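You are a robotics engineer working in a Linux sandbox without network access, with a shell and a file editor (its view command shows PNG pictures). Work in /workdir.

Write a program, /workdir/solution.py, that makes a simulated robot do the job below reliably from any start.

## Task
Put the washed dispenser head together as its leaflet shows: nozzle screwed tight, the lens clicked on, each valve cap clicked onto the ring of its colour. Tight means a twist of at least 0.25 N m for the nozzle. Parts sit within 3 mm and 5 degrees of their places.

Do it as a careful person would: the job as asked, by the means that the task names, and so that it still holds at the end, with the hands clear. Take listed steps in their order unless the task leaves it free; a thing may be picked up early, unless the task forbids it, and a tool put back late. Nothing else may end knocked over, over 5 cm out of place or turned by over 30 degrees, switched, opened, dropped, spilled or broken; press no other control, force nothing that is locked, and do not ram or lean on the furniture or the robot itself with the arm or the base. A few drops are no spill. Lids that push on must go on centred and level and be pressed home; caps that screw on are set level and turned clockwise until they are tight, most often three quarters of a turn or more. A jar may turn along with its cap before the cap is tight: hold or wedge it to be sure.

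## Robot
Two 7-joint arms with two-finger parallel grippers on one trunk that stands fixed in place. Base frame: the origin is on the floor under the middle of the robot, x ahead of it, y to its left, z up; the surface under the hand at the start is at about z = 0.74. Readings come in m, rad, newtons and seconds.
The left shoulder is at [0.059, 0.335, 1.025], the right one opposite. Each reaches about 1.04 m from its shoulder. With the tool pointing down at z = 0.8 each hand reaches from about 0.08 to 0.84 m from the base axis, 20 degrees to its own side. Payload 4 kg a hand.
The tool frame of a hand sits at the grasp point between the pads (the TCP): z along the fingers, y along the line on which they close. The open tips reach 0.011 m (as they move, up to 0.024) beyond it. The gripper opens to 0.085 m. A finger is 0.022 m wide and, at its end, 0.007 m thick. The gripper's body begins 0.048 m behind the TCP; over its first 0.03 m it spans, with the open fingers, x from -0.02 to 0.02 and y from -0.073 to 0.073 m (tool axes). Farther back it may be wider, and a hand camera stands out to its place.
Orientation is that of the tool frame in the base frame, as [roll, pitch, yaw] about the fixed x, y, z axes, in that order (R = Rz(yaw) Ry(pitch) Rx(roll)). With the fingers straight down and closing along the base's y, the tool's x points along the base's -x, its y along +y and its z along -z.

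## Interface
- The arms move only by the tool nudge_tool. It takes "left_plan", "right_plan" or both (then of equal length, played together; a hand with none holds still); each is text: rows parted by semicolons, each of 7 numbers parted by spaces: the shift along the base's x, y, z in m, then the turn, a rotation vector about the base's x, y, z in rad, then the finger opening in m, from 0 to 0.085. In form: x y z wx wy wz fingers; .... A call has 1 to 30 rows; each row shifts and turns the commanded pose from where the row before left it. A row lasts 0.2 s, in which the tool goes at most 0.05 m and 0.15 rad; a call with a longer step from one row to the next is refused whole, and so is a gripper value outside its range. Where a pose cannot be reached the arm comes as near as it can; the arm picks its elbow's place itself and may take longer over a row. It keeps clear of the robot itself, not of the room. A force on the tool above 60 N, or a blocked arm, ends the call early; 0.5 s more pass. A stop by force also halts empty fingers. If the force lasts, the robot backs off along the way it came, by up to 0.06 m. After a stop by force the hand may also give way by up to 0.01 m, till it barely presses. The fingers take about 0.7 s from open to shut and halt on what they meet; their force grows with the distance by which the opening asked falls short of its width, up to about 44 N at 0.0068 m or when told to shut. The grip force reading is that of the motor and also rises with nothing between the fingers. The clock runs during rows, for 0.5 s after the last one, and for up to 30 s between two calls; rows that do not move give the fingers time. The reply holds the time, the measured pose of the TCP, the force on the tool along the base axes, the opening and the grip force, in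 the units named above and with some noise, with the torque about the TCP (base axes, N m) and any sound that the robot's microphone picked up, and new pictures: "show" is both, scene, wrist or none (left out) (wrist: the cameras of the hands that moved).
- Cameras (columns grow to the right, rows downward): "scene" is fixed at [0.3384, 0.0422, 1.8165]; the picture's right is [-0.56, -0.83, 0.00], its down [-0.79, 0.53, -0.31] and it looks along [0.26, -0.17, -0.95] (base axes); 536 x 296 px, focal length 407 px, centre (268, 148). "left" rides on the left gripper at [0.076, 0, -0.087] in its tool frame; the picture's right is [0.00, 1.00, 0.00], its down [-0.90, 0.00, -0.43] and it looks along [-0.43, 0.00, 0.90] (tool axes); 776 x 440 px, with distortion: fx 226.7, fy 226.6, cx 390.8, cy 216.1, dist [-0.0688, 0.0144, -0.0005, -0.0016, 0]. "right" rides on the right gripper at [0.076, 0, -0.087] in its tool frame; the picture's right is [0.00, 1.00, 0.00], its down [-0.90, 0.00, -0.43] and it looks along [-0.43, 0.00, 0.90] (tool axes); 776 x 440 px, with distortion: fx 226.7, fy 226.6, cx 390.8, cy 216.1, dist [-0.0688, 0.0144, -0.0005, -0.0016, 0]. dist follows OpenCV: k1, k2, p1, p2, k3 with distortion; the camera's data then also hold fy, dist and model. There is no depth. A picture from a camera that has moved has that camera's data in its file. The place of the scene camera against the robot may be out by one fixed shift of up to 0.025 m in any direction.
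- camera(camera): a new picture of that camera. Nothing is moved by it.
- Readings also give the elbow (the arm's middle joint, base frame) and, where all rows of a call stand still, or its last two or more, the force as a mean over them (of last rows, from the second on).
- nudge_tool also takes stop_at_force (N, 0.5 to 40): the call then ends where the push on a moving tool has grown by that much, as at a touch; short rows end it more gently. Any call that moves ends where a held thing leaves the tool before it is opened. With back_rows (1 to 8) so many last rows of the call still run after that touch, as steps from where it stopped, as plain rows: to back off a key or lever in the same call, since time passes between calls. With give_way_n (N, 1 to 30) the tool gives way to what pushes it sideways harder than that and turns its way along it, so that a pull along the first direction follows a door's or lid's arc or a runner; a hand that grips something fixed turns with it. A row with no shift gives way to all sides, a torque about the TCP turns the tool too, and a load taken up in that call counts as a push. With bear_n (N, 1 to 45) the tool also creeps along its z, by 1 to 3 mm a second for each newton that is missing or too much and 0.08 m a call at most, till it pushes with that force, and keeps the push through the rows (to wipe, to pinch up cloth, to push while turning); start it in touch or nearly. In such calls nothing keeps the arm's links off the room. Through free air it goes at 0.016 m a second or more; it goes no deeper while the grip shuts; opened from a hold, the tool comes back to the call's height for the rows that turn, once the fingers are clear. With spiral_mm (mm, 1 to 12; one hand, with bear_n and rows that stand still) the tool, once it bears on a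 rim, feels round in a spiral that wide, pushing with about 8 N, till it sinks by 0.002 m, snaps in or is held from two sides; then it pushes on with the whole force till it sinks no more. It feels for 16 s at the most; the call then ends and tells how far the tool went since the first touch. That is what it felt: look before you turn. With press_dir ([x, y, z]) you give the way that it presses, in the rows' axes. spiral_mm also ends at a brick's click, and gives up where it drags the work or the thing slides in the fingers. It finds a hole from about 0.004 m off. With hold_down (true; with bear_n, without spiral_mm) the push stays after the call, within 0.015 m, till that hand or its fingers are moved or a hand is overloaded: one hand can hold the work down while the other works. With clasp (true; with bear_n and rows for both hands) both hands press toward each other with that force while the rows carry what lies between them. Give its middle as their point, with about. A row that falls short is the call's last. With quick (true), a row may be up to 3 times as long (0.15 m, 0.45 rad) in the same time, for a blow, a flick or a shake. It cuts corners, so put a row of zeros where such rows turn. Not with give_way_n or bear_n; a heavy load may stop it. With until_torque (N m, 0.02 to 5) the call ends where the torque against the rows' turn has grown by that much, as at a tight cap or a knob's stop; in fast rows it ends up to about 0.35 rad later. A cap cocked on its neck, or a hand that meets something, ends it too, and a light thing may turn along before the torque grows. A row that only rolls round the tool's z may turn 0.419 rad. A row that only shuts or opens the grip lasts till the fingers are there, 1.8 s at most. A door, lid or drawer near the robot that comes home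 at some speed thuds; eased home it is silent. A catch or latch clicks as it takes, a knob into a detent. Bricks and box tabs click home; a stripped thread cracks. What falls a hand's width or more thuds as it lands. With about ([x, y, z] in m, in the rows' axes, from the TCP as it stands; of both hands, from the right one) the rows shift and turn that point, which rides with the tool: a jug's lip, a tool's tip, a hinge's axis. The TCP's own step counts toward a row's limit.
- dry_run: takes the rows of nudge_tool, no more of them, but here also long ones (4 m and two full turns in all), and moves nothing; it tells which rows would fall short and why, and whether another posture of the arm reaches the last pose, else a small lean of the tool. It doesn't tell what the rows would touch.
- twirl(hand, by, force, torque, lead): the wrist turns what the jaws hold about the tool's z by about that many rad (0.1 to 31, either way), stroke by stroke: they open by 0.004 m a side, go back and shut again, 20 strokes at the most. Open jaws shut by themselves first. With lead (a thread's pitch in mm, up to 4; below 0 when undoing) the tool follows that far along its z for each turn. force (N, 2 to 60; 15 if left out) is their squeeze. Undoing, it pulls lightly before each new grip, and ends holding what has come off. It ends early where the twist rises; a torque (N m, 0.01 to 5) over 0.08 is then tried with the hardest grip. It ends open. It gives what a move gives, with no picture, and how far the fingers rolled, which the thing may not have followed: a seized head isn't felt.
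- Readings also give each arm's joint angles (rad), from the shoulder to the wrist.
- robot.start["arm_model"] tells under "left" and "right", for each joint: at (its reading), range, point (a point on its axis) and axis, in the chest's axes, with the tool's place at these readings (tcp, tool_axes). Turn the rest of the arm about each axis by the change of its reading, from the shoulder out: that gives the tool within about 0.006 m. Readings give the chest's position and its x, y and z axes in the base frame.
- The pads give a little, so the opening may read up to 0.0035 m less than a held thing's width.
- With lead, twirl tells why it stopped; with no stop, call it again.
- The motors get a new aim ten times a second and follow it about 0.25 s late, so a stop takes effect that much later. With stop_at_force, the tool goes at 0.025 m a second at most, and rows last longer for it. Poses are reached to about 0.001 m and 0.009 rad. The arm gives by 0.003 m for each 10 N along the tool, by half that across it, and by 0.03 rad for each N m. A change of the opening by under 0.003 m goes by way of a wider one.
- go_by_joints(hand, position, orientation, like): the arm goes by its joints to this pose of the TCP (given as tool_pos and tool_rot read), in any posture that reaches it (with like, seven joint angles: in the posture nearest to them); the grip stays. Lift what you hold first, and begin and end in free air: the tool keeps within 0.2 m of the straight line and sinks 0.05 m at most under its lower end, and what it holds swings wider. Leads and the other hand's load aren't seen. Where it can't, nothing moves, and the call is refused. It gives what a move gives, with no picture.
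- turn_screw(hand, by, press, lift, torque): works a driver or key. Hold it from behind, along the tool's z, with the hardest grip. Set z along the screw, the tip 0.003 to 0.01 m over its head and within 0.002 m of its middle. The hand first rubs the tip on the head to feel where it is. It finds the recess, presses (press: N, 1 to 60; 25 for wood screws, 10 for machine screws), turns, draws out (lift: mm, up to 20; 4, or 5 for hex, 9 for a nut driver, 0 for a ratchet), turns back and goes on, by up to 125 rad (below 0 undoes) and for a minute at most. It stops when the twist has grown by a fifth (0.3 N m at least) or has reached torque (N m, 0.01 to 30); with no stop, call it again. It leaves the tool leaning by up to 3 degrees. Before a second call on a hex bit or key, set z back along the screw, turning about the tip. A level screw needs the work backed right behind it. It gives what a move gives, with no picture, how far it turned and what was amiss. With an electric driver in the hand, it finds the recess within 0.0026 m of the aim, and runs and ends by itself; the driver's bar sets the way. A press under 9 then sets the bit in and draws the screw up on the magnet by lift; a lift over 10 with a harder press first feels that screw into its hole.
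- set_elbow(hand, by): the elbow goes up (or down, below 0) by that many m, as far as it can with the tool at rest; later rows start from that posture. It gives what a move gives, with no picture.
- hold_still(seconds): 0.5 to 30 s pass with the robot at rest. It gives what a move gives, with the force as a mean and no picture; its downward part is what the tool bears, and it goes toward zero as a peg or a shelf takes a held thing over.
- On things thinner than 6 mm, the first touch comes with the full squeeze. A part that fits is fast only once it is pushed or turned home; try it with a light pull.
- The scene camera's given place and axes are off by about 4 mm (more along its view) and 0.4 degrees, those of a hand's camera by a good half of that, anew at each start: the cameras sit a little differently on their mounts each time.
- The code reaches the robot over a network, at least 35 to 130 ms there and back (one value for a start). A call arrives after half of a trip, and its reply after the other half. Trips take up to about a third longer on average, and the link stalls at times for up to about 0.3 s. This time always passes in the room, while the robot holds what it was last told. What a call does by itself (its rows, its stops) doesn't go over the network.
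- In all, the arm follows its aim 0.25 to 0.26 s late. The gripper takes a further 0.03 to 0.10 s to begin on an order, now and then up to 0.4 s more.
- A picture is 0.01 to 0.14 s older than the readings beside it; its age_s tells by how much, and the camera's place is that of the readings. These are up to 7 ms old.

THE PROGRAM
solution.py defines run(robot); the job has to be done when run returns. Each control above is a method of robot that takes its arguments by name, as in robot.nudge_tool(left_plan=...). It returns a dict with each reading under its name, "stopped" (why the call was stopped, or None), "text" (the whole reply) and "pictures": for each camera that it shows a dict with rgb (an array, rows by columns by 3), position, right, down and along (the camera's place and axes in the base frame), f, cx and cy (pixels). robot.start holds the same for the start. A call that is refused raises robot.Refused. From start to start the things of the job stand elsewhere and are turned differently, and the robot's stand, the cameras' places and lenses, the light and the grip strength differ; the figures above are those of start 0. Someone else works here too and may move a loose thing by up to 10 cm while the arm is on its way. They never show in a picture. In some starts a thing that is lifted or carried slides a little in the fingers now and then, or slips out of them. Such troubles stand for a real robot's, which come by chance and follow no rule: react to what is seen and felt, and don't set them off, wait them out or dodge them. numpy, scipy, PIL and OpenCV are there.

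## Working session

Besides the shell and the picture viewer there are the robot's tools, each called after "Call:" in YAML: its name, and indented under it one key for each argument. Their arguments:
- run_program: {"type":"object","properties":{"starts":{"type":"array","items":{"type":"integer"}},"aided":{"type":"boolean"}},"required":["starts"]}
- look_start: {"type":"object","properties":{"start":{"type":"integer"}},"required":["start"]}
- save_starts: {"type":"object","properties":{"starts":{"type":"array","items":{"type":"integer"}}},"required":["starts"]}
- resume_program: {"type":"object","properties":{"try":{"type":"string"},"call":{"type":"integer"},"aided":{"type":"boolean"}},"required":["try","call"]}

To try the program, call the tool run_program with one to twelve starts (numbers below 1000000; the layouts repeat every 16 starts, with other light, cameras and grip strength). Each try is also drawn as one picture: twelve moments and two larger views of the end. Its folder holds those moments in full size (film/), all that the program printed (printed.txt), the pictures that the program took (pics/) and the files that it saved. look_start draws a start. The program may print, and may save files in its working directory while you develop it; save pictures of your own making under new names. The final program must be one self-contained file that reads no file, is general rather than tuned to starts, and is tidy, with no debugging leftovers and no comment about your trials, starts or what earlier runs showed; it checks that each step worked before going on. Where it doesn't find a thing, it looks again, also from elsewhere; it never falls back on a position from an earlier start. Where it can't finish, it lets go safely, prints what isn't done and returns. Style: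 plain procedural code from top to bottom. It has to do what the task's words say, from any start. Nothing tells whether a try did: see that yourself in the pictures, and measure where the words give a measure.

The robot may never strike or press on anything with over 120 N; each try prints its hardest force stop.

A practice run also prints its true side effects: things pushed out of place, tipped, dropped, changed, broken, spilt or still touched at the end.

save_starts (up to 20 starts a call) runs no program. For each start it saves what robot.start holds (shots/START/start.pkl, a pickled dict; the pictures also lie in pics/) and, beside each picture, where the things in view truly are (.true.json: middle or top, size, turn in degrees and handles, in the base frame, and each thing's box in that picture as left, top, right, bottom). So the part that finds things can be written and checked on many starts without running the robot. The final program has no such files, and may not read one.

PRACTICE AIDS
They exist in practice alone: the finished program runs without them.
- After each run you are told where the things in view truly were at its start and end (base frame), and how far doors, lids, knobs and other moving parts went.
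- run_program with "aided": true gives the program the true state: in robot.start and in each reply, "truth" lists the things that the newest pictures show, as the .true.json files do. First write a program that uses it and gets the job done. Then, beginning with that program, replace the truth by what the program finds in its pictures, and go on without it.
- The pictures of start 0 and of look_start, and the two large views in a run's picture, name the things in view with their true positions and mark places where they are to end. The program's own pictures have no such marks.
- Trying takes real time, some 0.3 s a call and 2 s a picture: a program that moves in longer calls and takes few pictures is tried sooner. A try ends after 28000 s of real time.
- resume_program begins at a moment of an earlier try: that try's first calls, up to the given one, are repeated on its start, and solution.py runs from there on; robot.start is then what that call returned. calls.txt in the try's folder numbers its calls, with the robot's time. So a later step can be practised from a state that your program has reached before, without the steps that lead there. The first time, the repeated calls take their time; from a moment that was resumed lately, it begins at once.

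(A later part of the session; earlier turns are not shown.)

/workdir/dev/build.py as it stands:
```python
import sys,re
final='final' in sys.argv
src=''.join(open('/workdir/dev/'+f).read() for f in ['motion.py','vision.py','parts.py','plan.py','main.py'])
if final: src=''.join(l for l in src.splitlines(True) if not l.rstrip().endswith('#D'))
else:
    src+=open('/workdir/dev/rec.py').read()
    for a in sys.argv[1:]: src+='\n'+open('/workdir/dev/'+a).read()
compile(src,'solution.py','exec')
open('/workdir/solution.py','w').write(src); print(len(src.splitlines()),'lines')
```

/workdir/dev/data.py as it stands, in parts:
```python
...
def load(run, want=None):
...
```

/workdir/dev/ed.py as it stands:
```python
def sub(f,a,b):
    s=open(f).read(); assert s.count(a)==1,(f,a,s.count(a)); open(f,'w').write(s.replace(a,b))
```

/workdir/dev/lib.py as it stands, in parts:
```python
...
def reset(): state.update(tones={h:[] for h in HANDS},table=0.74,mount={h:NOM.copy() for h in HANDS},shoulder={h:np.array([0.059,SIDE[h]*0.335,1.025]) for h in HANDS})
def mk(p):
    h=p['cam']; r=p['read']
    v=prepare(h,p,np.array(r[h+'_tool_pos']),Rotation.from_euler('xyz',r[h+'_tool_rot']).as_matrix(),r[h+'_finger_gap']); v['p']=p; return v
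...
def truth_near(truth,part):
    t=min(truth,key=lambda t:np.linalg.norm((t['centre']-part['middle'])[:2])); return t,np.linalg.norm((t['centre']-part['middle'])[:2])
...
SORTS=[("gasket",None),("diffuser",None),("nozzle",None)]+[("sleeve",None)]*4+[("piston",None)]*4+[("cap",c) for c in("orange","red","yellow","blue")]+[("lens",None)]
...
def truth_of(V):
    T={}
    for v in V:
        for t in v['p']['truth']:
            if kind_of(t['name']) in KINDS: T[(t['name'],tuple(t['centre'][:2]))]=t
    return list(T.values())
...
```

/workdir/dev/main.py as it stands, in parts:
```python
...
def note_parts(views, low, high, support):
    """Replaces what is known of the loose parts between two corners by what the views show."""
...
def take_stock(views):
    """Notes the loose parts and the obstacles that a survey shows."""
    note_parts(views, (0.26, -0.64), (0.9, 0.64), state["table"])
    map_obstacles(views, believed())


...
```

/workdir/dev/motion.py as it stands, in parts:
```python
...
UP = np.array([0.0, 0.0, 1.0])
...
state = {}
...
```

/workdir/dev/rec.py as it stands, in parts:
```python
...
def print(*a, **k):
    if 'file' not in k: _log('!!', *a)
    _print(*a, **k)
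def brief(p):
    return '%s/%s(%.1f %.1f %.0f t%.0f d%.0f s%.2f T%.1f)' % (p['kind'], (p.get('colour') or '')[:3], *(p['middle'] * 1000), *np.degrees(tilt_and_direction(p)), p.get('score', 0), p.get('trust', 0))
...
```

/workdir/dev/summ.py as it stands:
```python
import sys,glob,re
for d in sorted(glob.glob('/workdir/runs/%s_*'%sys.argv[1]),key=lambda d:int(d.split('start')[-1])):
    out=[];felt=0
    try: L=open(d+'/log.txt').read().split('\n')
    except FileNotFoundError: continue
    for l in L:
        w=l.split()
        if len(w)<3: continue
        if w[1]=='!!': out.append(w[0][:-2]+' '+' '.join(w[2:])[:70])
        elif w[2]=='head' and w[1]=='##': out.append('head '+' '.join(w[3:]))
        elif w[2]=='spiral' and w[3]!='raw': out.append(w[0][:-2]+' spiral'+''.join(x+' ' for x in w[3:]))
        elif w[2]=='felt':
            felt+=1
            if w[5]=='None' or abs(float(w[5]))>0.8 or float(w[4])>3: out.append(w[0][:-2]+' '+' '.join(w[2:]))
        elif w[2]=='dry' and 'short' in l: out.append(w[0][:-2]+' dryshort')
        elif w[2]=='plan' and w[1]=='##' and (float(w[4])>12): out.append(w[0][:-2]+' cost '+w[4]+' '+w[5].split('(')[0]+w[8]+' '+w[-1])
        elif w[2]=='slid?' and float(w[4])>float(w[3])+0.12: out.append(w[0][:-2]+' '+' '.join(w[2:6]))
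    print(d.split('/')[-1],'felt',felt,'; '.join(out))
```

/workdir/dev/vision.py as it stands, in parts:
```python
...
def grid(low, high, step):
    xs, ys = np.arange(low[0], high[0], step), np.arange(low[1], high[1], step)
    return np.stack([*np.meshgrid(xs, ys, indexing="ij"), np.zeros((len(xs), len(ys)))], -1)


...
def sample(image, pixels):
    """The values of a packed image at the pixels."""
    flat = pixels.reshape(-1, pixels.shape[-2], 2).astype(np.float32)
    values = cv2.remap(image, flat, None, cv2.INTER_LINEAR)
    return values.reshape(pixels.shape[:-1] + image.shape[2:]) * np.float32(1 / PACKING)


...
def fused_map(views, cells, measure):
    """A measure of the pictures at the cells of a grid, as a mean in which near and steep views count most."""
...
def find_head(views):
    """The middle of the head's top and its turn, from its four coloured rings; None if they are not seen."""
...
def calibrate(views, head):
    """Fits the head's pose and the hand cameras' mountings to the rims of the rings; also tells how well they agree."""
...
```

```bash
cd /workdir/dev; mkdir -p old/v20; cp motion.py vision.py parts.py plan.py main.py old/v20/; python summ.py 020; grep -n "##\|!!" ../runs/020_start102/log.txt | awk -F: '$1>0' | sed -n '/piston: stopped in row 7/,$p' | cut -c1-260 | head -90
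```

```text
020_start4 felt 16 head [582.06 30.21 795.18 1.06] 0.74; 457 spiral[-1.09 0.01 9.8 ] ; 501 spiral[ 0.41 -0.51 9.3 ] ; 969 The dispenser head is together.
020_start13 felt 16 head [632.01 -19.97 795.08 1.39] 0.74; 520 slid? 0.31 0.55 0.80; 759 cap: it is not where it was seen; 812 spiral[ 0.34 -0.47 1.5 ] ; 991 The dispenser head is together.
020_start14 felt 16 head [581.97 -19.75 795.28 -0.48] 0.74; 461 slid? 0.15 0.52 2.80; 461 sleeve: it has slid in the fingers; 832 cap: stopped in row 7 (left hand): the held thing left the tool; 954 spiral[-0.8 -0.2 1.61] ; 1042 spiral[-0.3 0.15 -0.4 ] ; 1056 The dispenser head is together.
020_start92 felt 16 head [582. 30.26 795.18 0.67] 0.74; 425 slid? 0.45 0.75 1.20; 425 sleeve: it has slid in the fingers; 983 The dispenser head is together.
020_start102 felt 16 head [581.95 130.11 795.18 -0.57] 0.78; 565 piston: stopped in row 7 (left hand): the held thing left the tool; 723 cost 19.10 piston/t85 False; 733 cost 20.20 piston/t85 False; 757 piston: stopped in row 1 (left hand): the held thing left the tool; 769 piston: neither hand can take it; 769 piston: neither hand can take it; 788 piston: it is not where it was seen; 788 cost 266.60 piston/t85 False; 808 piston: a closer look shows no such part there; 808 piston: neither hand can take it; 808 piston: none is in sight; 993 slid? 0.17 0.37 11.20; 993 piston: it has slid in the fingers; 1009 piston: it is not where it was seen; 1346 The dispenser head is together.
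020_start106 felt 16 head [631.98 30.28 794.98 0.3 ] 0.74; 990 The dispenser head is together.
020_start107 felt 16 head [581.93 80.25 794.88 0.79] 0.79; 209 spiral[-0.21 -0.12 5.59] ; 695 cost 19.80 piston/t85 False; 712 cost 19.60 piston/t85 False; 1036 spiral[-0.04 0.07 0.3 ] ; 1051 The dispenser head is together.
020_start110 felt 16 head [582. -19.81 795.08 1.55] 0.75; 257 spiral[-0.14 0.67 4.52] ; 479 spiral[0.15 0.73 8.69] ; 861 slid? 0.41 0.72 -1.20; 861 cap: it has slid in the fingers; 1052 The dispenser head is together.
020_start115 felt 16 head [632.01 -19.72 794.98 -0.16] 0.74; 964 slid? 0.57 0.72 -0.80; 992 The dispenser head is together.
020_start117 felt 16 head [581.95 130.28 795.18 1.08] 0.79; 183 slid? 0.69 0.81 -0.40; 880 spiral[-0.24 0.47 0.2 ] ; 930 spiral[ 0.19 0.32 -0.1 ] ; 987 The dispenser head is together.
360: 565.0 !! piston: stopped in row 7 (left hand): the held thing left the tool
370: 579.8 ## found ['piston/(708.7 253.0 748 t85 d-38 s0.38 T3.1)', 'piston/(794.0 377.4 764 t0 d0 s0.38 T2.5)', 'piston/(663.9 195.5 748 t85 d91 s0.31 T1.3)', 'piston/(516.3 212.5 748 t85 d180 s0.43 T1.3)']
371: 579.8 ## plan left 2.30 piston/(483.0 431.2 764 t0 d0 s0.55 T5.2) [0.48 0.43 0.79 1.05 0.  ] [0.62 0.09 0.83 2.27 0.  ] True
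374: 604.9 ## seen piston/(483.0 431.4 764 t0 d0 s0.66 T5.2)
375: 604.9 ## dry every row is in reach
376: 604.9 ## plan left 2.30 piston/(483.0 431.4 764 t0 d0 s0.66 T5.2) [0.48 0.43 0.79 1.05 0.  ] [0.62 0.09 0.83 2.27 0.  ] True
380: 611.3 ## seen piston/(483.0 430.5 764 t0 d0 s0.46 T5.2)
384: 616.4 ## seen piston/(483.2 431.6 764 t0 d0 s0.63 T5.2)
387: 618.3 ## held [ 0.8   0.   24.41] [-0. -0. -1.] 16.70
391: 623.0 ## slid? 0.51 0.51 0.40 [ 1.22 -0.02 -1.11]
399: 630.6 ## centred [-0.53 -0.56 39.7 ]
401: 634.0 ## down 3.00 [-0.33 -0.56 12.8 ] -0.38 [ 0.3  0.5 -1.5]
407: 641.2 ## felt piston 3.00 -0.12 False
408: 641.2 ## plan left 4.70 piston/(675.6 -30.1 764 t0 d0 s0.54 T4.8) [ 0.67 -0.03  0.79  2.44 -0.15] [ 0.54  0.09  0.84  3.84 -0.15] True
411: 646.2 ## seen piston/(675.8 -30.3 764 t0 d0 s0.59 T4.8)
412: 646.2 ## dry every row is in reach
413: 646.2 ## plan left 4.60 piston/(675.7 -30.2 764 t0 d0 s0.59 T4.8) [ 0.67 -0.03  0.79  2.44 -0.15] [ 0.54  0.09  0.84  3.84 -0.15] True
417: 651.4 ## seen piston/(674.5 -30.0 764 t0 d0 s0.49 T4.8)
421: 656.4 ## seen piston/(675.5 -29.8 764 t0 d0 s0.51 T4.8)
424: 658.5 ## held [-1.37  0.   23.88] [ 0.15 -0.   -0.99] 16.60
428: 664.2 ## slid? 0.62 0.62 -0.00 [-0.46  0.01  0.66]
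436: 671.8 ## centred [-0.65 -0.43 38.91]
438: 674.8 ## down 3.00 [-0.28  0.11 14.41] -0.70 [-0.1  0.4 -1. ]
444: 682.5 ## felt piston 3.00 -0.33 False
445: 682.5 ## plan left 5.40 piston/(794.0 377.4 764 t0 d0 s0.38 T2.5) [ 0.79  0.38  0.79  3.14 -0.15] [ 0.54  0.17  0.84  2.44 -0.15] True
448: 688.2 ## seen piston/(793.3 377.0 764 t0 d0 s0.65 T2.5)
449: 688.2 ## dry every row is in reach
450: 688.2 ## plan left 5.20 piston/(793.3 377.1 764 t0 d0 s0.66 T2.5) [ 0.79  0.38  0.79  3.14 -0.15] [ 0.54  0.17  0.84  2.44 -0.15] True
454: 693.1 ## seen piston/(793.8 377.3 764 t0 d0 s0.63 T2.5)
458: 698.0 ## seen piston/(793.4 377.4 764 t0 d0 s0.62 T2.5)
461: 700.1 ## held [-1.42  0.   25.09] [ 0.15 -0.01 -0.99] 16.80
465: 704.9 ## slid? 0.63 0.63 -0.40 [-1.69  0.03  1.75]
473: 712.5 ## centred [-0.88  0.05 38.99]
475: 715.7 ## down 3.00 [ 0.52  0.05 14.39] 0.48 [ 0.1  0.1 -0.7]
481: 723.2 ## felt piston 3.00 -0.12 False
482: 723.2 ## plan left 19.10 piston/(708.7 253.0 748 t85 d-38 s0.38 T3.1) [0.7  0.25 0.76 4.04 0.  ] [0.42 0.21 0.76 1.57 0.  ] False
485: 729.4 ## seen piston/(709.6 252.5 748 t85 d-38 s0.58 T3.1)
488: 733.2 ## rated 3.13 2.68
489: 733.2 ## lying piston/(709.6 252.7 748 t85 d-38 s0.52 T3.1) [np.float64(-5.551023157300996e-08), np.float64(-0.03433945500760511)]
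490: 733.2 ## dry every row is in reach
491: 733.2 ## plan left 20.20 piston/(709.6 252.7 748 t85 d-38 s0.52 T3.1) [0.7  0.26 0.77 2.47 0.  ] [0.43 0.08 0.77 0.17 0.  ] False
495: 741.8 ## seen piston/(709.1 252.7 748 t85 d-38 s0.50 T3.1)
499: 747.9 ## seen piston/(709.5 253.1 748 t85 d-38 s0.52 T3.1)
502: 749.8 ## held [12.09  0.   18.3 ] [ 1.   -0.   -0.09] 10.60
506: 757.8 !! piston: stopped in row 1 (left hand): the held thing left the tool
516: 769.4 ## found []
517: 769.4 !! piston: neither hand can take it
518: 769.4 !! piston: neither hand can take it
519: 769.4 ## plan left 4.10 piston/(377.7 -163.7 762 t135 d-168 s0.35 T1.6) [ 0.37 -0.16  0.78  0.22  0.55] [ 0.49 -0.17  0.76  0.87 -1.02] False
522: 788.3 ## seen piston/(381.9 -159.7 762 t135 d-168 s0.10 T1.6)
523: 788.3 !! piston: it is not where it was seen
524: 788.3 ## plan left 266.60 piston/(663.9 195.5 748 t85 d91 s0.31 T1.3) [0.67 0.2  0.76 3.16 0.  ] [0.42 0.21 0.76 4.54 0.  ] False
527: 796.4 ## seen piston/(665.8 195.5 748 t85 d91 s0.27 T1.3)
532: 808.0 ## rated 1.34 -0.29
533: 808.0 !! piston: a closer look shows no such part there
534: 808.0 !! piston: neither hand can take it
535: 808.0 !! piston: none is in sight
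575: 889.3 ## found ['cap/yel(689.7 -161.5 756 t0 d0 s0.78 T9.8)', 'cap/red(450.7 -257.0 756 t0 d0 s0.71 T8.9)', 'cap/ora(420.4 -76.8 756 t0 d0 s0.70 T8.4)', 'cap/blu(684.7 -94.8 756 t0 d0 s0.64 T8.0)', 'lens/(682.0 -286.4 751 t0 d0 s0.73 T6.0)', 'piston/(269.
576: 889.3 ## plan right 6.00 piston/(269.0 54.8 748 t85 d-169 s0.54 T4.0) [0.27 0.05 0.77 0.2  0.55] [ 0.4   0.01  0.77 -0.52 -0.93] False
579: 923.2 ## seen piston/(268.8 54.1 748 t85 d-169 s0.54 T4.0)
584: 937.0 ## rated 3.97 4.35
585: 937.0 ## lying piston/(268.8 54.3 748 t85 d-169 s0.55 T4.0) [np.float64(-0.11005309154902468), np.float64(-0.07348228397899716)]
586: 937.0 ## dry every row is in reach
587: 937.0 ## plan right 6.00 piston/(268.8 54.3 748 t85 d-169 s0.55 T4.0) [0.27 0.05 0.77 0.2  0.55] [ 0.4   0.01  0.77 -0.52 -0.93] False
591: 942.6 ## seen piston/(269.0 54.3 748 t85 d-169 s0.59 T4.0)
595: 948.5 ## seen piston/(268.0 54.3 748 t85 d-169 s0.56 T4.0)
598: 950.6 ## held [10.93  0.   17.67] [ 0.8   0.   -0.59] 11.80
604: 964.7 ## plan left 3.20 piston/(380.7 20.6 764 t0 d0 s0.00 T5.0) [0.38 0.02 0.79 0.7  0.  ] [0.62 0.17 0.83 0.7  0.  ] True
609: 978.5 ## seen piston/(380.7 20.4 764 t0 d0 s0.72 T5.0)
610: 978.5 ## dry every row is in reach
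611: 978.5 ## plan left 1.70 piston/(380.7 20.4 764 t0 d0 s0.72 T5.0) [0.38 0.02 0.79 0.7  0.  ] [0.62 0.17 0.83 0.7  0.  ] True
615: 981.7 ## seen piston/(379.6 20.2 764 t0 d0 s0.48 T5.0)
619: 986.6 ## seen piston/(380.3 20.4 764 t0 d0 s0.40 T5.0)
622: 988.7 ## held [ 0.26  0.   24.52] [ 0.01 -0.   -1.  ] 16.40
626: 993.3 ## slid? 0.17 0.37 11.20 [8.72 0.01 7.09]
627: 993.3 !! piston: it has slid in the fingers
632:1003.4 ## plan left 1.50 piston/(419.8 199.8 764 t0 d0 s0.00 T5.0) [0.42 0.2  0.79 0.7  0.  ] [0.62 0.17 0.83 0.7  0.  ] True
635:1005.7 ## seen piston/(421.8 203.5 764 t0 d0 s0.21 T5.0)
636:1005.7 ## dry every row is in reach
637:1005.7 ## plan left 1.50 piston/(422.0 203.7 764 t0 d0 s0.21 T5.0) [0.42 0.2  0.79 0.7  0.  ] [0.62 0.17 0.83 0.7  0.  ] True
641:1009.1 ## seen piston/(423.4 208.5 764 t0 d0 s0.12 T5.0)
642:1009.1 !! piston: it is not where it was seen
651:1020.2 ## found ['piston/(409.0 193.7 748 t85 d39 s0.49 T4.1)', 'piston/(499.6 195.7 748 t85 d90 s0.35 T1.5)']
652:1020.2 ## plan left 7.40 piston/(409.0 193.7 748 t85 d39 s0.49 T4.1) [ 0.41  0.2   0.76  0.69 -0.93] [0.35 0.09 0.77 0.7  0.55] False
655:1034.6 ## seen piston/(408.3 193.5 748 t85 d39 s0.49 T4.1)
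660:1044.0 ## rated 4.12 4.10
661:1044.0 ## lying piston/(409.2 193.6 748 t85 d39 s0.51 T4.1) [np.float64(-0.016013640178054938), np.float64(-0.05293362458114359)]
662:1044.0 ## dry every row is in reach
663:1044.0 ## plan left 7.40 piston/(409.2 193.6 748 t85 d39 s0.51 T4.1) [0.41 0.19 0.77 3.83 0.55] [ 0.4   0.05  0.77  3.67 -0.93] False
667:1049.2 ## seen piston/(409.2 193.6 748 t85 d39 s0.54 T4.1)
```

View /workdir/runs/020_start102/film.png

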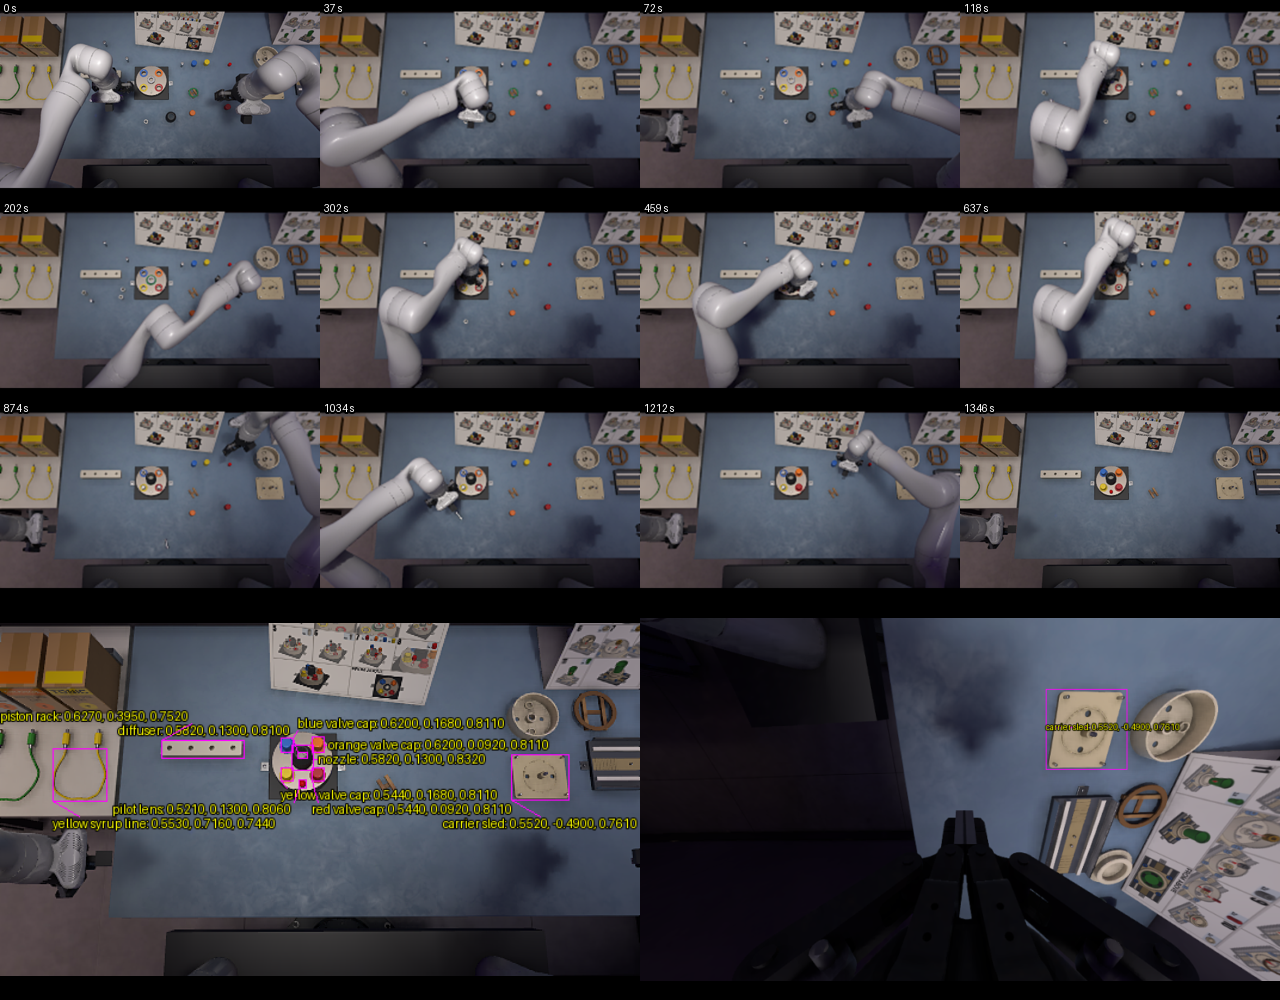

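```bash
cd /workdir/dev; cat > t65.py <<'EOF'
from lib import *
for run in sys.argv[1:]:
    ps=load(run,lambda q:q['tag']=='survey' and q['read']['t']<100 or q['tag']=='head'); reset()
    V=[mk(p) for p in ps if p['tag']=='survey']; H=[mk(p) for p in ps if p['tag']=='head']
    state.update({'to do':list(SORTS)},loose=[],fitted=[],doubts=[],mishaps=[],hand=None,held=None,map=None)
    head=find_head(V); state['head'],ag=calibrate(H,np.r_[head[:2],.795,head[3]])
    note_parts(V,(0.215,-0.64),(0.9,0.64),state['table']); T=truth_of(V)
    good=[p for p in state['loose'] if truth_near(T,p)[1]<0.004]
    print(run,len(good),'minT %.1f'%min(p['trust'] for p in good),[brief(p) for p in state['loose'] if truth_near(T,p)[1]>=0.004],flush=True)
    cells=grid((0.1,-0.66),(0.5,0.66),0.002)+0.74*UP
    im=fused_map(V,cells,lambda v,px:sample(v['rgb'],px)*64)
    cv2.imwrite('/workdir/v/edge_%s.png'%run,np.clip(im[::-1,::-1,::-1]*1.3,0,255).astype(np.uint8))
EOF
export OMP_NUM_THREADS=1; (python t65.py 020_start102 020_start4 020_start106 020_start92 > c0.log 2>&1 &) ; python t65.py 020_start13 020_start117 020_start110 020_start115 > c1.log 2>&1; sleep 15; cat c0.log c1.log; python -c "
import cv2,numpy as np
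cv2.imwrite('/workdir/v/a.png',np.vstack([cv2.imread('/workdir/v/edge_020_start%d.png'%s) for s in (102,4,13,106)]))"
```

```text
020_start102 16 minT 3.4 ['piston/(378.0 -163.8 762 t135 d-170 s0.35 T1.4)', 'piston/(801.8 -95.7 761 t40 d172 s0.36 T1.3)', 'piston/(842.4 26.4 762 t135 d173 s0.42 T1.3)', 'piston/(620.8 -639.9 762 t135 d88 s0.40 T1.3)', 'piston/(526.3 -643.9 769 t128 d90 s0.36 T2.0)', 'piston/(542.3 -643.6 769 t128 d98 s0.37 T1.5)']
020_start4 16 minT 3.6 ['piston/(375.0 125.8 762 t135 d120 s0.40 T1.9)', 'piston/(376.8 -146.2 762 t135 d177 s0.34 T1.4)', 'diffuser/(633.3 385.7 754 t0 d0 s0.25 T1.4)', 'diffuser/(633.8 205.4 754 t0 d0 s0.26 T1.3)', 'piston/(834.9 -67.7 765 t40 d-164 s0.42 T1.8)']
020_start106 16 minT 3.3 ['piston/(368.0 123.8 762 t135 d130 s0.37 T1.3)', 'piston/(362.9 -135.3 762 t135 d-128 s0.34 T1.3)', 'diffuser/(682.6 385.6 754 t0 d0 s0.25 T1.3)']
020_start92 16 minT 4.1 ['piston/(840.9 -71.3 765 t40 d177 s0.47 T2.9)', 'piston/(377.3 126.7 762 t135 d129 s0.40 T1.2)']
020_start13 16 minT 4.0 ['diffuser/(751.4 435.9 754 t0 d0 s0.30 T1.7)', 'nozzle/(210.5 -476.0 766 t90 d114 s0.41 T1.6)']
020_start117 16 minT 4.3 ['piston/(836.1 15.5 761 t40 d170 s0.58 T2.5)', 'piston/(522.5 -640.2 762 t135 d87 s0.34 T1.4)', 'piston/(622.1 -639.9 762 t135 d88 s0.43 T1.3)', 'diffuser/(621.3 304.1 754 t0 d0 s0.25 T1.3)', 'piston/(374.5 -150.6 762 t135 d-132 s0.35 T1.3)', 'piston/(543.8 -643.5 769 t128 d96 s0.42 T1.7)', 'piston/(804.8 -556.3 759 t107 d72 s0.33 T1.7)']
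020_start110 16 minT 3.9 ['piston/(379.0 -120.5 747 t85 d-122 s0.31 T1.2)']
020_start115 16 minT 4.2 ['piston/(851.1 81.9 747 t85 d87 s0.36 T1.4)', 'nozzle/(213.1 -474.8 766 t90 d114 s0.38 T1.4)']
```

View /workdir/v/a.png

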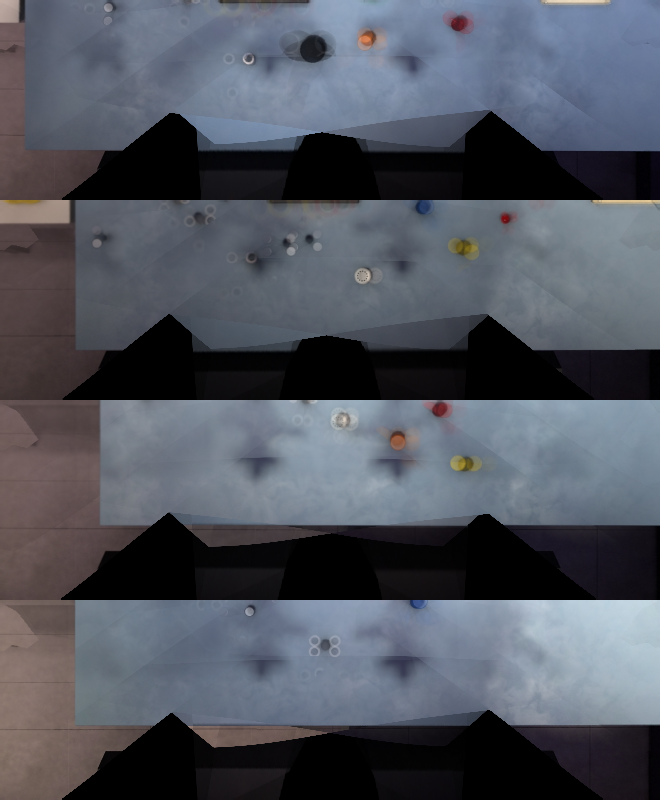

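```bash
cd /workdir/dev; python - <<'EOF'
from ed import sub
sub('main.py','note_parts(views, (0.26, -0.64), (0.9, 0.64), state["table"])','note_parts(views, (0.23, -0.64), (0.9, 0.64), state["table"])')
EOF
python build.py final; cd ..; grep -n "note(\|brief\|\"tag\"\|_Recorder\|#D\|truth\|open(\|pickle\|trial\|start [0-9]" solution.py; awk 'length>120' solution.py | wc -l; python -m pyflakes solution.py 2>&1 | head; python - <<'EOF'
import ast,re
src=open('/workdir/solution.py').read(); t=ast.parse(src)
names=[]
for n in t.body:
    if isinstance(n,ast.FunctionDef): names.append(n.name)
    elif isinstance(n,ast.Assign):
        for x in ast.walk(n.targets[0]):
            if isinstance(x,ast.Name): names.append(x.id)
print([n for n in names if len(re.findall(r'\b'+n+r'\b',src))<2])
for f in t.body:
    if isinstance(f,ast.FunctionDef):
        st={x.id for x in ast.walk(f) if isinstance(x,ast.Name) and isinstance(x.ctx,ast.Store)}|{a.arg for a in f.args.args}
        ld={x.id for x in ast.walk(f) if isinstance(x,ast.Name) and isinstance(x.ctx,ast.Load)}
        if st-ld-{'_'}: print(f.name,st-ld)
print(sorted(set(re.findall(r'state\["([a-z ]+)"\]',src))))
EOF
md5sum solution.py; cp solution.py dev/old/final_a.py
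```

```text
1460 lines
0
python3.13: No module named pyflakes
[]
['at seat', 'clicked', 'doubts', 'fitted', 'hand', 'head', 'held', 'loose', 'map', 'mishaps', 'missing at', 'mount', 'opening', 'reply', 'rest', 'robot', 'seat', 'shoulder', 'slides', 'surveys', 'table', 'to do', 'tones']
387d59bebede5c2548f94fb878481bc5  solution.py
```

Call:
run_program:
  starts: [1000,1001,1002,1003,1004,1005,1006,1007,1008,1009]
  aided: false

```text
start 1000: the program ran to its end; ended at 1033 s after 563 calls; force stops 0; side effects: none; picture: runs/021_start1000/film.png
truly, at the start (base frame, m): valve sleeve middle [0.551, 0.387, 0.76], turned 112.0 degrees; valve piston middle [0.726, 0.125, 0.764], turned 102.0 degrees; valve sleeve middle [0.515, 0.164, 0.76], turned -78.0 degrees; valve piston middle [0.547, 0.256, 0.764], turned -69.0 degrees; valve sleeve middle [0.501, 0.397, 0.76], turned 67.0 degrees; valve piston middle [0.51, 0.316, 0.764], turned -88.0 degrees; valve sleeve middle [0.442, 0.15, 0.76], turned 165.0 degrees; valve piston middle [0.744, -0.035, 0.764], turned -36.0 degrees; nozzle gasket middle [0.558, -0.185, 0.752], turned 84.0 degrees; diffuser middle [0.735, -0.183, 0.753], turned 103.0 degrees; yellow valve cap middle [0.538, -0.311, 0.756], turned 147.0 degrees; blue valve cap middle [0.658, -0.167, 0.756], turned -87.0 degrees; orange valve cap middle [0.677, -0.341, 0.756], turned -143.0 degrees; red valve cap middle [0.431, 0.001, 0.756], turned 131.0 degrees; nozzle middle [0.431, -0.071, 0.772], turned 145.0 degrees; pilot lens middle [0.357, -0.135, 0.751], turned -122.0 degrees
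truly, at the end (base frame, m): valve sleeve middle [0.544, 0.068, 0.789], turned 120.0 degrees; valve piston middle [0.544, 0.068, 0.797], turned 91.0 degrees; valve sleeve middle [0.543, -0.008, 0.789], turned -156.0 degrees; valve piston middle [0.621, -0.008, 0.797], turned 3.0 degrees; valve sleeve middle [0.621, 0.068, 0.789], turned 63.0 degrees; valve piston middle [0.543, -0.008, 0.797], turned -93.0 degrees; valve sleeve middle [0.621, -0.008, 0.789], turned 169.0 degrees; valve piston middle [0.62, 0.068, 0.797], turned -147.0 degrees; diffuser middle [0.582, 0.03, 0.81], turned 100.0 degrees; yellow valve cap middle [0.544, 0.068, 0.811], turned 147.0 degrees; blue valve cap middle [0.62, 0.068, 0.811], turned -167.0 degrees; orange valve cap middle [0.62, -0.008, 0.811], turned -143.0 degrees; red valve cap middle [0.544, -0.008, 0.811], turned 40.0 degrees; nozzle middle [0.582, 0.03, 0.832], turned -157.0 degrees; carrier sled middle [0.552, -0.59, 0.761], turned -90.0 degrees; yellow syrup line middle [0.553, 0.616, 0.744]
nozzle: stopped in row 7 (right hand): the held thing left the tool
The dispenser head is together.

start 1001: the program ran to its end; ended at 1025 s after 551 calls; force stops 0; side effects: none; picture: runs/021_start1001/film.png
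truly, at the start (base frame, m): valve sleeve middle [0.507, 0.15, 0.76], turned 61.0 degrees; valve piston middle [0.76, 0.364, 0.764], turned -165.0 degrees; valve sleeve middle [0.52, 0.299, 0.76], turned -50.0 degrees; valve piston middle [0.626, 0.294, 0.764], turned 93.0 degrees; valve sleeve middle [0.475, 0.043, 0.76], turned -113.0 degrees; valve piston middle [0.784, 0.421, 0.764], turned -4.0 degrees; valve sleeve middle [0.758, 0.143, 0.76], turned -74.0 degrees; valve piston middle [0.618, 0.329, 0.764], turned 174.0 degrees; nozzle gasket middle [0.715, -0.179, 0.752], turned 118.0 degrees; diffuser middle [0.653, -0.071, 0.753], turned -160.0 degrees; yellow valve cap middle [0.808, -0.286, 0.756], turned -107.0 degrees; blue valve cap middle [0.775, 0.028, 0.756], turned -91.0 degrees; orange valve cap middle [0.478, -0.003, 0.756], turned -24.0 degrees; red valve cap middle [0.48, -0.21, 0.756], turned 8.0 degrees; nozzle middle [0.711, -0.417, 0.772], turned -45.0 degrees; pilot lens middle [0.699, -0.112, 0.751], turned 155.0 degrees
truly, at the end (base frame, m): valve piston middle [0.671, 0.068, 0.797], turned 30.0 degrees; valve sleeve middle [0.67, 0.068, 0.789], turned -150.0 degrees; diffuser middle [0.632, 0.03, 0.81], turned -158.0 degrees; yellow valve cap middle [0.594, 0.068, 0.811], turned -147.0 degrees; blue valve cap middle [0.67, 0.068, 0.811], turned -171.0 degrees; orange valve cap middle [0.67, -0.008, 0.811], turned -104.0 degrees; red valve cap middle [0.594, -0.008, 0.811], turned 8.0 degrees; nozzle middle [0.632, 0.03, 0.832], turned -48.0 degrees; pilot lens middle [0.571, 0.03, 0.806], turned 155.0 degrees; carrier sled middle [0.602, -0.59, 0.761], turned -90.0 degrees; yellow syrup line middle [0.603, 0.616, 0.744]
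nozzle: it is not where it was seen
The dispenser head is together.

start 1002: the program ran to its end; ended at 1042 s after 536 calls; force stops 0; side effects: none; picture: runs/021_start1002/film.png
truly, at the start (base frame, m): valve sleeve middle [0.531, 0.252, 0.76], turned -81.0 degrees; valve piston middle [0.657, 0.131, 0.764], turned -68.0 degrees; valve sleeve middle [0.408, 0.008, 0.76], turned -169.0 degrees; valve piston middle [0.613, 0.278, 0.764], turned 91.0 degrees; valve sleeve middle [0.741, 0.245, 0.76], turned -13.0 degrees; valve piston middle [0.694, -0.108, 0.764], turned -13.0 degrees; valve sleeve middle [0.811, 0.192, 0.76], turned -142.0 degrees; valve piston middle [0.476, 0.153, 0.764], turned -3.0 degrees; nozzle gasket middle [0.643, -0.179, 0.752], turned 53.0 degrees; diffuser middle [0.593, -0.368, 0.753], turned -124.0 degrees; yellow valve cap middle [0.548, -0.287, 0.756], turned -88.0 degrees; blue valve cap middle [0.495, -0.175, 0.756], turned 164.0 degrees; orange valve cap middle [0.68, -0.254, 0.756], turned -56.0 degrees; red valve cap middle [0.541, -0.122, 0.756], turned -145.0 degrees; nozzle middle [0.679, -0.321, 0.772], turned 76.0 degrees; pilot lens middle [0.748, -0.179, 0.751], turned 54.0 degrees
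truly, at the end (base frame, m): valve piston middle [0.671, 0.069, 0.797], turned -20.0 degrees; valve sleeve middle [0.671, 0.069, 0.789], turned 147.0 degrees; diffuser middle [0.632, 0.03, 0.81], turned -117.0 degrees; yellow valve cap middle [0.594, 0.068, 0.811], turned -88.0 degrees; blue valve cap middle [0.67, 0.068, 0.811], turned 163.0 degrees; orange valve cap middle [0.67, -0.008, 0.811], turned -56.0 degrees; red valve cap middle [0.594, -0.008, 0.811], turned 135.0 degrees; nozzle middle [0.632, 0.03, 0.832], turned 67.0 degrees; pilot lens middle [0.571, 0.03, 0.806], turned 53.0 degrees; carrier sled middle [0.602, -0.59, 0.761], turned -90.0 degrees; yellow syrup line middle [0.603, 0.616, 0.744]
The dispenser head is together.

start 1003: the program ran to its end; ended at 1121 s after 585 calls; force stops 0; side effects: none; picture: runs/021_start1003/film.png
truly, at the start (base frame, m): valve sleeve middle [0.694, 0.389, 0.76], turned 53.0 degrees; valve piston middle [0.433, 0.136, 0.764], turned -151.0 degrees; valve sleeve middle [0.342, 0.26, 0.76], turned 129.0 degrees; valve piston middle [0.607, 0.213, 0.764], turned 170.0 degrees; valve sleeve middle [0.623, 0.449, 0.76], turned -136.0 degrees; valve piston middle [0.522, 0.223, 0.764], turned 22.0 degrees; valve sleeve middle [0.721, 0.278, 0.76], turned 16.0 degrees; valve piston middle [0.549, 0.31, 0.747], turned 76.0 degrees; nozzle gasket middle [0.589, -0.158, 0.752], turned 116.0 degrees; diffuser middle [0.67, -0.083, 0.753], turned 85.0 degrees; yellow valve cap middle [0.555, -0.077, 0.756], turned -124.0 degrees; blue valve cap middle [0.431, 0.075, 0.756], turned 164.0 degrees; orange valve cap middle [0.658, -0.217, 0.756], turned -10.0 degrees; red valve cap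 middle [0.695, -0.026, 0.756], turned -17.0 degrees; nozzle middle [0.483, -0.157, 0.772], turned -44.0 degrees; pilot lens middle [0.692, -0.288, 0.751], turned 26.0 degrees
truly, at the end (base frame, m): valve sleeve middle [0.62, 0.118, 0.789], turned -137.0 degrees; valve piston middle [0.621, 0.118, 0.797], turned 18.0 degrees; diffuser middle [0.582, 0.08, 0.81], turned 85.0 degrees; yellow valve cap middle [0.544, 0.118, 0.811], turned -125.0 degrees; blue valve cap middle [0.62, 0.118, 0.811], turned 165.0 degrees; orange valve cap middle [0.62, 0.042, 0.811], turned -10.0 degrees; red valve cap middle [0.544, 0.042, 0.811], turned -19.0 degrees; nozzle middle [0.582, 0.08, 0.832], turned -57.0 degrees; carrier sled middle [0.552, -0.54, 0.761], turned -90.0 degrees; piston rack middle [0.521, 0.371, 0.752], turned -107.0 degrees; yellow syrup line middle [0.553, 0.666, 0.744]; yellow connector middle [0.658, 0.624, 0.748], turned 90.0 degrees
nozzle: it is not where it was seen
The dispenser head is together.

start 1004: the program ran to its end; ended at 998 s after 545 calls; force stops 0; side effects: none; picture: runs/021_start1004/film.png
truly, at the start (base frame, m): valve sleeve middle [0.476, 0.342, 0.76], turned 167.0 degrees; valve piston middle [0.419, 0.078, 0.764], turned -50.0 degrees; valve sleeve middle [0.688, 0.268, 0.76], turned -158.0 degrees; valve piston middle [0.472, 0.254, 0.764], turned 82.0 degrees; valve sleeve middle [0.474, -0.006, 0.76], turned 70.0 degrees; valve piston middle [0.421, 0.119, 0.764], turned 168.0 degrees; valve sleeve middle [0.422, -0.05, 0.76], turned -55.0 degrees; valve piston middle [0.461, 0.106, 0.764], turned 85.0 degrees; nozzle gasket middle [0.539, -0.151, 0.752], turned 121.0 degrees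; diffuser middle [0.737, -0.389, 0.753], turned 46.0 degrees; yellow valve cap middle [0.614, -0.143, 0.756], turned 149.0 degrees; blue valve cap middle [0.685, -0.208, 0.756], turned 145.0 degrees; orange valve cap middle [0.349, -0.036, 0.756], turned -35.0 degrees; red valve cap middle [0.361, -0.202, 0.756], turned 99.0 degrees; nozzle middle [0.703, -0.117, 0.772], turned 42.0 degrees; pilot lens middle [0.686, -0.27, 0.751], turned -54.0 degrees
truly, at the end (base frame, m): valve sleeve middle [0.543, 0.068, 0.789], turned 170.0 degrees; valve piston middle [0.545, -0.008, 0.797], turned 86.0 degrees; valve sleeve middle [0.544, -0.008, 0.789], turned -58.0 degrees; valve piston middle [0.544, 0.069, 0.797], turned -173.0 degrees; nozzle gasket middle [0.583, 0.03, 0.797], turned 125.0 degrees; yellow valve cap middle [0.544, 0.068, 0.811], turned 149.0 degrees; blue valve cap middle [0.62, 0.068, 0.811], turned 54.0 degrees; orange valve cap middle [0.62, -0.008, 0.811], turned 46.0 degrees; red valve cap middle [0.544, -0.008, 0.811], turned 98.0 degrees; nozzle middle [0.582, 0.03, 0.832], turned 34.0 degrees; pilot lens middle [0.521, 0.03, 0.806], turned -62.0 degrees; carrier sled middle [0.552, -0.59, 0.761], turned -90.0 degrees; yellow syrup line middle [0.553, 0.616, 0.744]; yellow connector middle [0.658, 0.574, 0.748], turned 90.0 degrees
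lens: it is not where it was seen
The dispenser head is together.

start 1005: the program ran to its end; ended at 1028 s after 557 calls; force stops 0; side effects: none; picture: runs/021_start1005/film.png
truly, at the start (base frame, m): valve sleeve middle [0.5, 0.046, 0.76], turned 44.0 degrees; valve piston middle [0.597, 0.132, 0.764], turned -179.0 degrees; valve sleeve middle [0.547, 0.208, 0.76], turned -27.0 degrees; valve piston middle [0.505, 0.367, 0.764], turned 105.0 degrees; valve sleeve middle [0.581, -0.151, 0.76], turned -86.0 degrees; valve piston middle [0.763, 0.136, 0.764], turned -119.0 degrees; valve sleeve middle [0.785, 0.178, 0.76], turned -162.0 degrees; valve piston middle [0.793, 0.018, 0.764], turned -170.0 degrees; nozzle gasket middle [0.567, -0.257, 0.752], turned 94.0 degrees; diffuser middle [0.457, -0.027, 0.753], turned 23.0 degrees; yellow valve cap middle [0.37, -0.27, 0.756], turned 54.0 degrees; blue valve cap middle [0.65, -0.291, 0.756], turned -140.0 degrees; orange valve cap middle [0.421, -0.135, 0.756], turned 131.0 degrees; red valve cap middle [0.479, -0.219, 0.756], turned 91.0 degrees; nozzle middle [0.764, -0.241, 0.772], turned -154.0 degrees; pilot lens middle [0.627, -0.341, 0.751], turned -37.0 degrees
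truly, at the end (base frame, m): valve sleeve middle [0.594, -0.058, 0.789], turned -33.0 degrees; valve piston middle [0.67, -0.058, 0.797], turned -119.0 degrees; valve sleeve middle [0.594, 0.018, 0.789], turned -31.0 degrees; valve piston middle [0.594, -0.058, 0.797], turned 106.0 degrees; valve sleeve middle [0.67, -0.058, 0.789], turned -89.0 degrees; valve piston middle [0.594, 0.018, 0.797], turned -126.0 degrees; valve sleeve middle [0.671, 0.019, 0.789], turned 152.0 degrees; valve piston middle [0.67, 0.019, 0.797], turned 140.0 degrees; nozzle gasket middle [0.633, -0.02, 0.797], turned 91.0 degrees; diffuser middle [0.632, -0.02, 0.81], turned 29.0 degrees; yellow valve cap middle [0.594, 0.018, 0.811], turned 54.0 degrees; blue valve cap middle [0.67, 0.018, 0.811], turned 134.0 degrees; orange valve cap middle [0.67, -0.058, 0.811], turned 129.0 degrees; red valve cap middle [0.594, -0.058, 0.811], turned 3.0 degrees; nozzle middle [0.632, -0.02, 0.832], turned -162.0 degrees; pilot lens middle [0.571, -0.02, 0.806], turned -27.0 degrees
piston: it has slid in the fingers
cap: it is not where it was seen
The dispenser head is together.

start 1006: the program ran to its end; ended at 1015 s after 562 calls; force stops 0; side effects: none; picture: runs/021_start1006/film.png
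truly, at the start (base frame, m): valve sleeve middle [0.418, 0.105, 0.76], turned -9.0 degrees; valve piston middle [0.531, 0.195, 0.764], turned -83.0 degrees; valve sleeve middle [0.396, 0.192, 0.76], turned -92.0 degrees; valve piston middle [0.645, 0.398, 0.764], turned -82.0 degrees; valve sleeve middle [0.472, 0.224, 0.76], turned 152.0 degrees; valve piston middle [0.736, 0.392, 0.764], turned 30.0 degrees; valve sleeve middle [0.689, 0.09, 0.76], turned -166.0 degrees; valve piston middle [0.571, 0.15, 0.764], turned 153.0 degrees; nozzle gasket middle [0.576, -0.187, 0.752], turned 74.0 degrees; diffuser middle [0.442, -0.231, 0.753], turned -73.0 degrees; yellow valve cap middle [0.636, -0.488, 0.756], turned 17.0 degrees; blue valve cap middle [0.391, -0.474, 0.756], turned -70.0 degrees; orange valve cap middle [0.345, -0.367, 0.756], turned -58.0 degrees; red valve cap middle [0.344, -0.256, 0.756], turned -144.0 degrees; nozzle middle [0.401, -0.141, 0.772], turned 142.0 degrees; pilot lens middle [0.678, -0.338, 0.751], turned 151.0 degrees
truly, at the end (base frame, m): valve piston middle [0.544, -0.059, 0.797], turned -82.0 degrees; valve sleeve middle [0.544, -0.059, 0.789], turned -172.0 degrees; valve piston middle [0.543, 0.018, 0.797], turned -3.0 degrees; valve sleeve middle [0.544, 0.018, 0.789], turned 149.0 degrees; nozzle gasket middle [0.582, -0.02, 0.797], turned 75.0 degrees; yellow valve cap middle [0.544, 0.018, 0.811], turned 16.0 degrees; blue valve cap middle [0.62, 0.018, 0.811], turned -96.0 degrees; orange valve cap middle [0.62, -0.058, 0.811], turned -59.0 degrees; red valve cap middle [0.544, -0.058, 0.811], turned -144.0 degrees; nozzle middle [0.582, -0.02, 0.832], turned 134.0 degrees; pilot lens middle [0.521, -0.02,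 0.806], turned 161.0 degrees; yellow syrup line middle [0.553, 0.566, 0.744]; carrier sled middle [0.552, -0.64, 0.761], turned -90.0 degrees; yellow connector middle [0.658, 0.524, 0.748], turned 90.0 degrees; yellow connector middle [0.658, 0.608, 0.748], turned 90.0 degrees
cap: stopped in row 10 (right hand): the held thing left the tool
The dispenser head is together.

start 1007: the program ran to its end; ended at 949 s after 523 calls; force stops 0; side effects: none; picture: runs/021_start1007/film.png
truly, at the start (base frame, m): valve sleeve middle [0.501, 0.347, 0.76], turned 4.0 degrees; valve piston middle [0.688, 0.286, 0.764], turned -73.0 degrees; valve sleeve middle [0.42, 0.058, 0.76], turned 31.0 degrees; valve piston middle [0.671, 0.128, 0.764], turned -97.0 degrees; valve sleeve middle [0.743, 0.242, 0.76], turned -154.0 degrees; valve piston middle [0.526, 0.236, 0.764], turned 20.0 degrees; valve sleeve middle [0.455, 0.152, 0.76], turned 21.0 degrees; valve piston middle [0.704, 0.363, 0.764], turned -77.0 degrees; nozzle gasket middle [0.598, -0.215, 0.752], turned 101.0 degrees; diffuser middle [0.341, -0.163, 0.753], turned -133.0 degrees; yellow valve cap middle [0.438, 0.004, 0.756], turned 106.0 degrees; blue valve cap middle [0.752, -0.209, 0.756], turned 121.0 degrees; orange valve cap middle [0.461, -0.174, 0.756], turned 14.0 degrees; red valve cap middle [0.696, -0.31, 0.756], turned 164.0 degrees; nozzle middle [0.708, -0.079, 0.772], turned 61.0 degrees; pilot lens middle [0.59, -0.328, 0.751], turned -123.0 degrees
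truly, at the end (base frame, m): valve sleeve middle [0.62, -0.008, 0.789], turned 25.0 degrees; valve piston middle [0.62, -0.007, 0.797], turned -42.0 degrees; valve sleeve middle [0.62, 0.069, 0.789], turned -155.0 degrees; valve piston middle [0.544, -0.008, 0.797], turned 14.0 degrees; valve sleeve middle [0.544, -0.008, 0.789], turned -53.0 degrees; valve piston middle [0.62, 0.069, 0.797], turned -70.0 degrees; nozzle gasket middle [0.582, 0.031, 0.797], turned 103.0 degrees; yellow valve cap middle [0.544, 0.068, 0.811], turned 107.0 degrees; blue valve cap middle [0.62, 0.068, 0.811], turned 111.0 degrees; orange valve cap middle [0.62, -0.008, 0.811], turned 94.0 degrees; red valve cap middle [0.544, -0.008, 0.811], turned 164.0 degrees; nozzle middle [0.582, 0.03, 0.832], turned 54.0 degrees; carrier sled middle [0.552, -0.59, 0.761], turned -90.0 degrees; yellow syrup line middle [0.553, 0.616, 0.744]; yellow connector middle [0.658, 0.574, 0.748], turned 90.0 degrees
The dispenser head is together.

start 1008: the program ran to its end; ended at 1019 s after 541 calls; force stops 0; side effects: none; picture: runs/021_start1008/film.png
truly, at the start (base frame, m): valve sleeve middle [0.776, 0.214, 0.76], turned 22.0 degrees; valve piston middle [0.453, 0.018, 0.764], turned 163.0 degrees; valve sleeve middle [0.442, -0.093, 0.76], turned 19.0 degrees; valve piston middle [0.721, 0.167, 0.764], turned 95.0 degrees; valve sleeve middle [0.785, 0.303, 0.76], turned 180.0 degrees; valve piston middle [0.71, 0.033, 0.764], turned 120.0 degrees; valve sleeve middle [0.564, 0.105, 0.76], turned -26.0 degrees; valve piston middle [0.56, -0.173, 0.764], turned 115.0 degrees; nozzle gasket middle [0.705, -0.264, 0.752], turned 59.0 degrees; diffuser middle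 [0.632, -0.183, 0.753], turned -59.0 degrees; yellow valve cap middle [0.415, -0.475, 0.756], turned 26.0 degrees; blue valve cap middle [0.599, -0.398, 0.756], turned -115.0 degrees; orange valve cap middle [0.585, -0.458, 0.756], turned -90.0 degrees; red valve cap middle [0.584, -0.509, 0.756], turned 106.0 degrees; nozzle middle [0.509, -0.298, 0.772], turned 25.0 degrees; pilot lens middle [0.448, -0.189, 0.751], turned -20.0 degrees
truly, at the end (base frame, m): valve sleeve middle [0.544, -0.031, 0.789], turned 6.0 degrees; valve piston middle [0.621, -0.108, 0.797], turned 163.0 degrees; valve sleeve middle [0.621, -0.108, 0.789], turned 20.0 degrees; valve piston middle [0.544, -0.031, 0.797], turned 94.0 degrees; valve sleeve middle [0.62, -0.031, 0.789], turned 86.0 degrees; valve piston middle [0.62, -0.031, 0.797], turned -179.0 degrees; valve piston middle [0.544, -0.108, 0.797], turned 121.0 degrees; nozzle gasket middle [0.582, -0.07, 0.797], turned 56.0 degrees; yellow valve cap middle [0.544, -0.032, 0.811], turned 36.0 degrees; blue valve cap middle [0.62, -0.032, 0.811], turned 164.0 degrees; red valve cap middle [0.544, -0.108, 0.811], turned 37.0 degrees; nozzle middle [0.582, -0.07, 0.832], turned 17.0 degrees; pilot lens middle [0.521, -0.07, 0.806], turned -19.0 degrees; yellow syrup line middle [0.553, 0.516, 0.744]; carrier sled middle [0.552, -0.69, 0.761], turned -90.0 degrees; yellow connector middle [0.658, 0.558, 0.748], turned 90.0 degrees
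The dispenser head is together.

start 1009: the program ran to its end; ended at 1098 s after 602 calls; force stops 0; side effects: none; picture: runs/021_start1009/film.png
truly, at the start (base frame, m): valve sleeve middle [0.404, 0.213, 0.76], turned 88.0 degrees; valve piston middle [0.384, 0.052, 0.764], turned 122.0 degrees; valve sleeve middle [0.662, 0.159, 0.76], turned -49.0 degrees; valve piston middle [0.33, 0.115, 0.764], turned 23.0 degrees; valve sleeve middle [0.715, 0.325, 0.76], turned -149.0 degrees; valve piston middle [0.552, 0.294, 0.764], turned -32.0 degrees; valve sleeve middle [0.714, 0.055, 0.76], turned -90.0 degrees; valve piston middle [0.412, 0.131, 0.764], turned -51.0 degrees; nozzle gasket middle [0.571, -0.166, 0.752], turned 100.0 degrees; diffuser middle [0.425, -0.019, 0.753], turned -131.0 degrees; yellow valve cap middle [0.402, -0.242, 0.756], turned 121.0 degrees; blue valve cap middle [0.435, -0.182, 0.756], turned 146.0 degrees; orange valve cap middle [0.721, -0.07, 0.756], turned 29.0 degrees; red valve cap middle [0.53, -0.395, 0.756], turned 143.0 degrees; nozzle middle [0.705, -0.211, 0.772], turned 99.0 degrees; pilot lens middle [0.649, -0.262, 0.751], turned 100.0 degrees
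truly, at the end (base frame, m): valve piston middle [0.62, 0.068, 0.797], turned -30.0 degrees; valve sleeve middle [0.62, 0.068, 0.789], turned -177.0 degrees; diffuser middle [0.582, 0.031, 0.81], turned -156.0 degrees; yellow valve cap middle [0.544, 0.068, 0.811], turned 120.0 degrees; blue valve cap middle [0.62, 0.068, 0.811], turned 145.0 degrees; orange valve cap middle [0.62, -0.008, 0.811], turned 0.0 degrees; red valve cap middle [0.544, -0.008, 0.811], turned 64.0 degrees; nozzle middle [0.582, 0.03, 0.832], turned 89.0 degrees; pilot lens middle [0.521, 0.03, 0.806], turned 103.0 degrees; carrier sled middle [0.552, -0.59, 0.761], turned -90.0 degrees; yellow syrup line middle [0.553, 0.616, 0.744]; yellow connector middle [0.658, 0.574, 0.748], turned 90.0 degrees
diffuser: it is not where it was seen
sleeve: it has slid in the fingers
cap: it has slid in the fingers
cap: it has slid in the fingers
The dispenser head is together.
```

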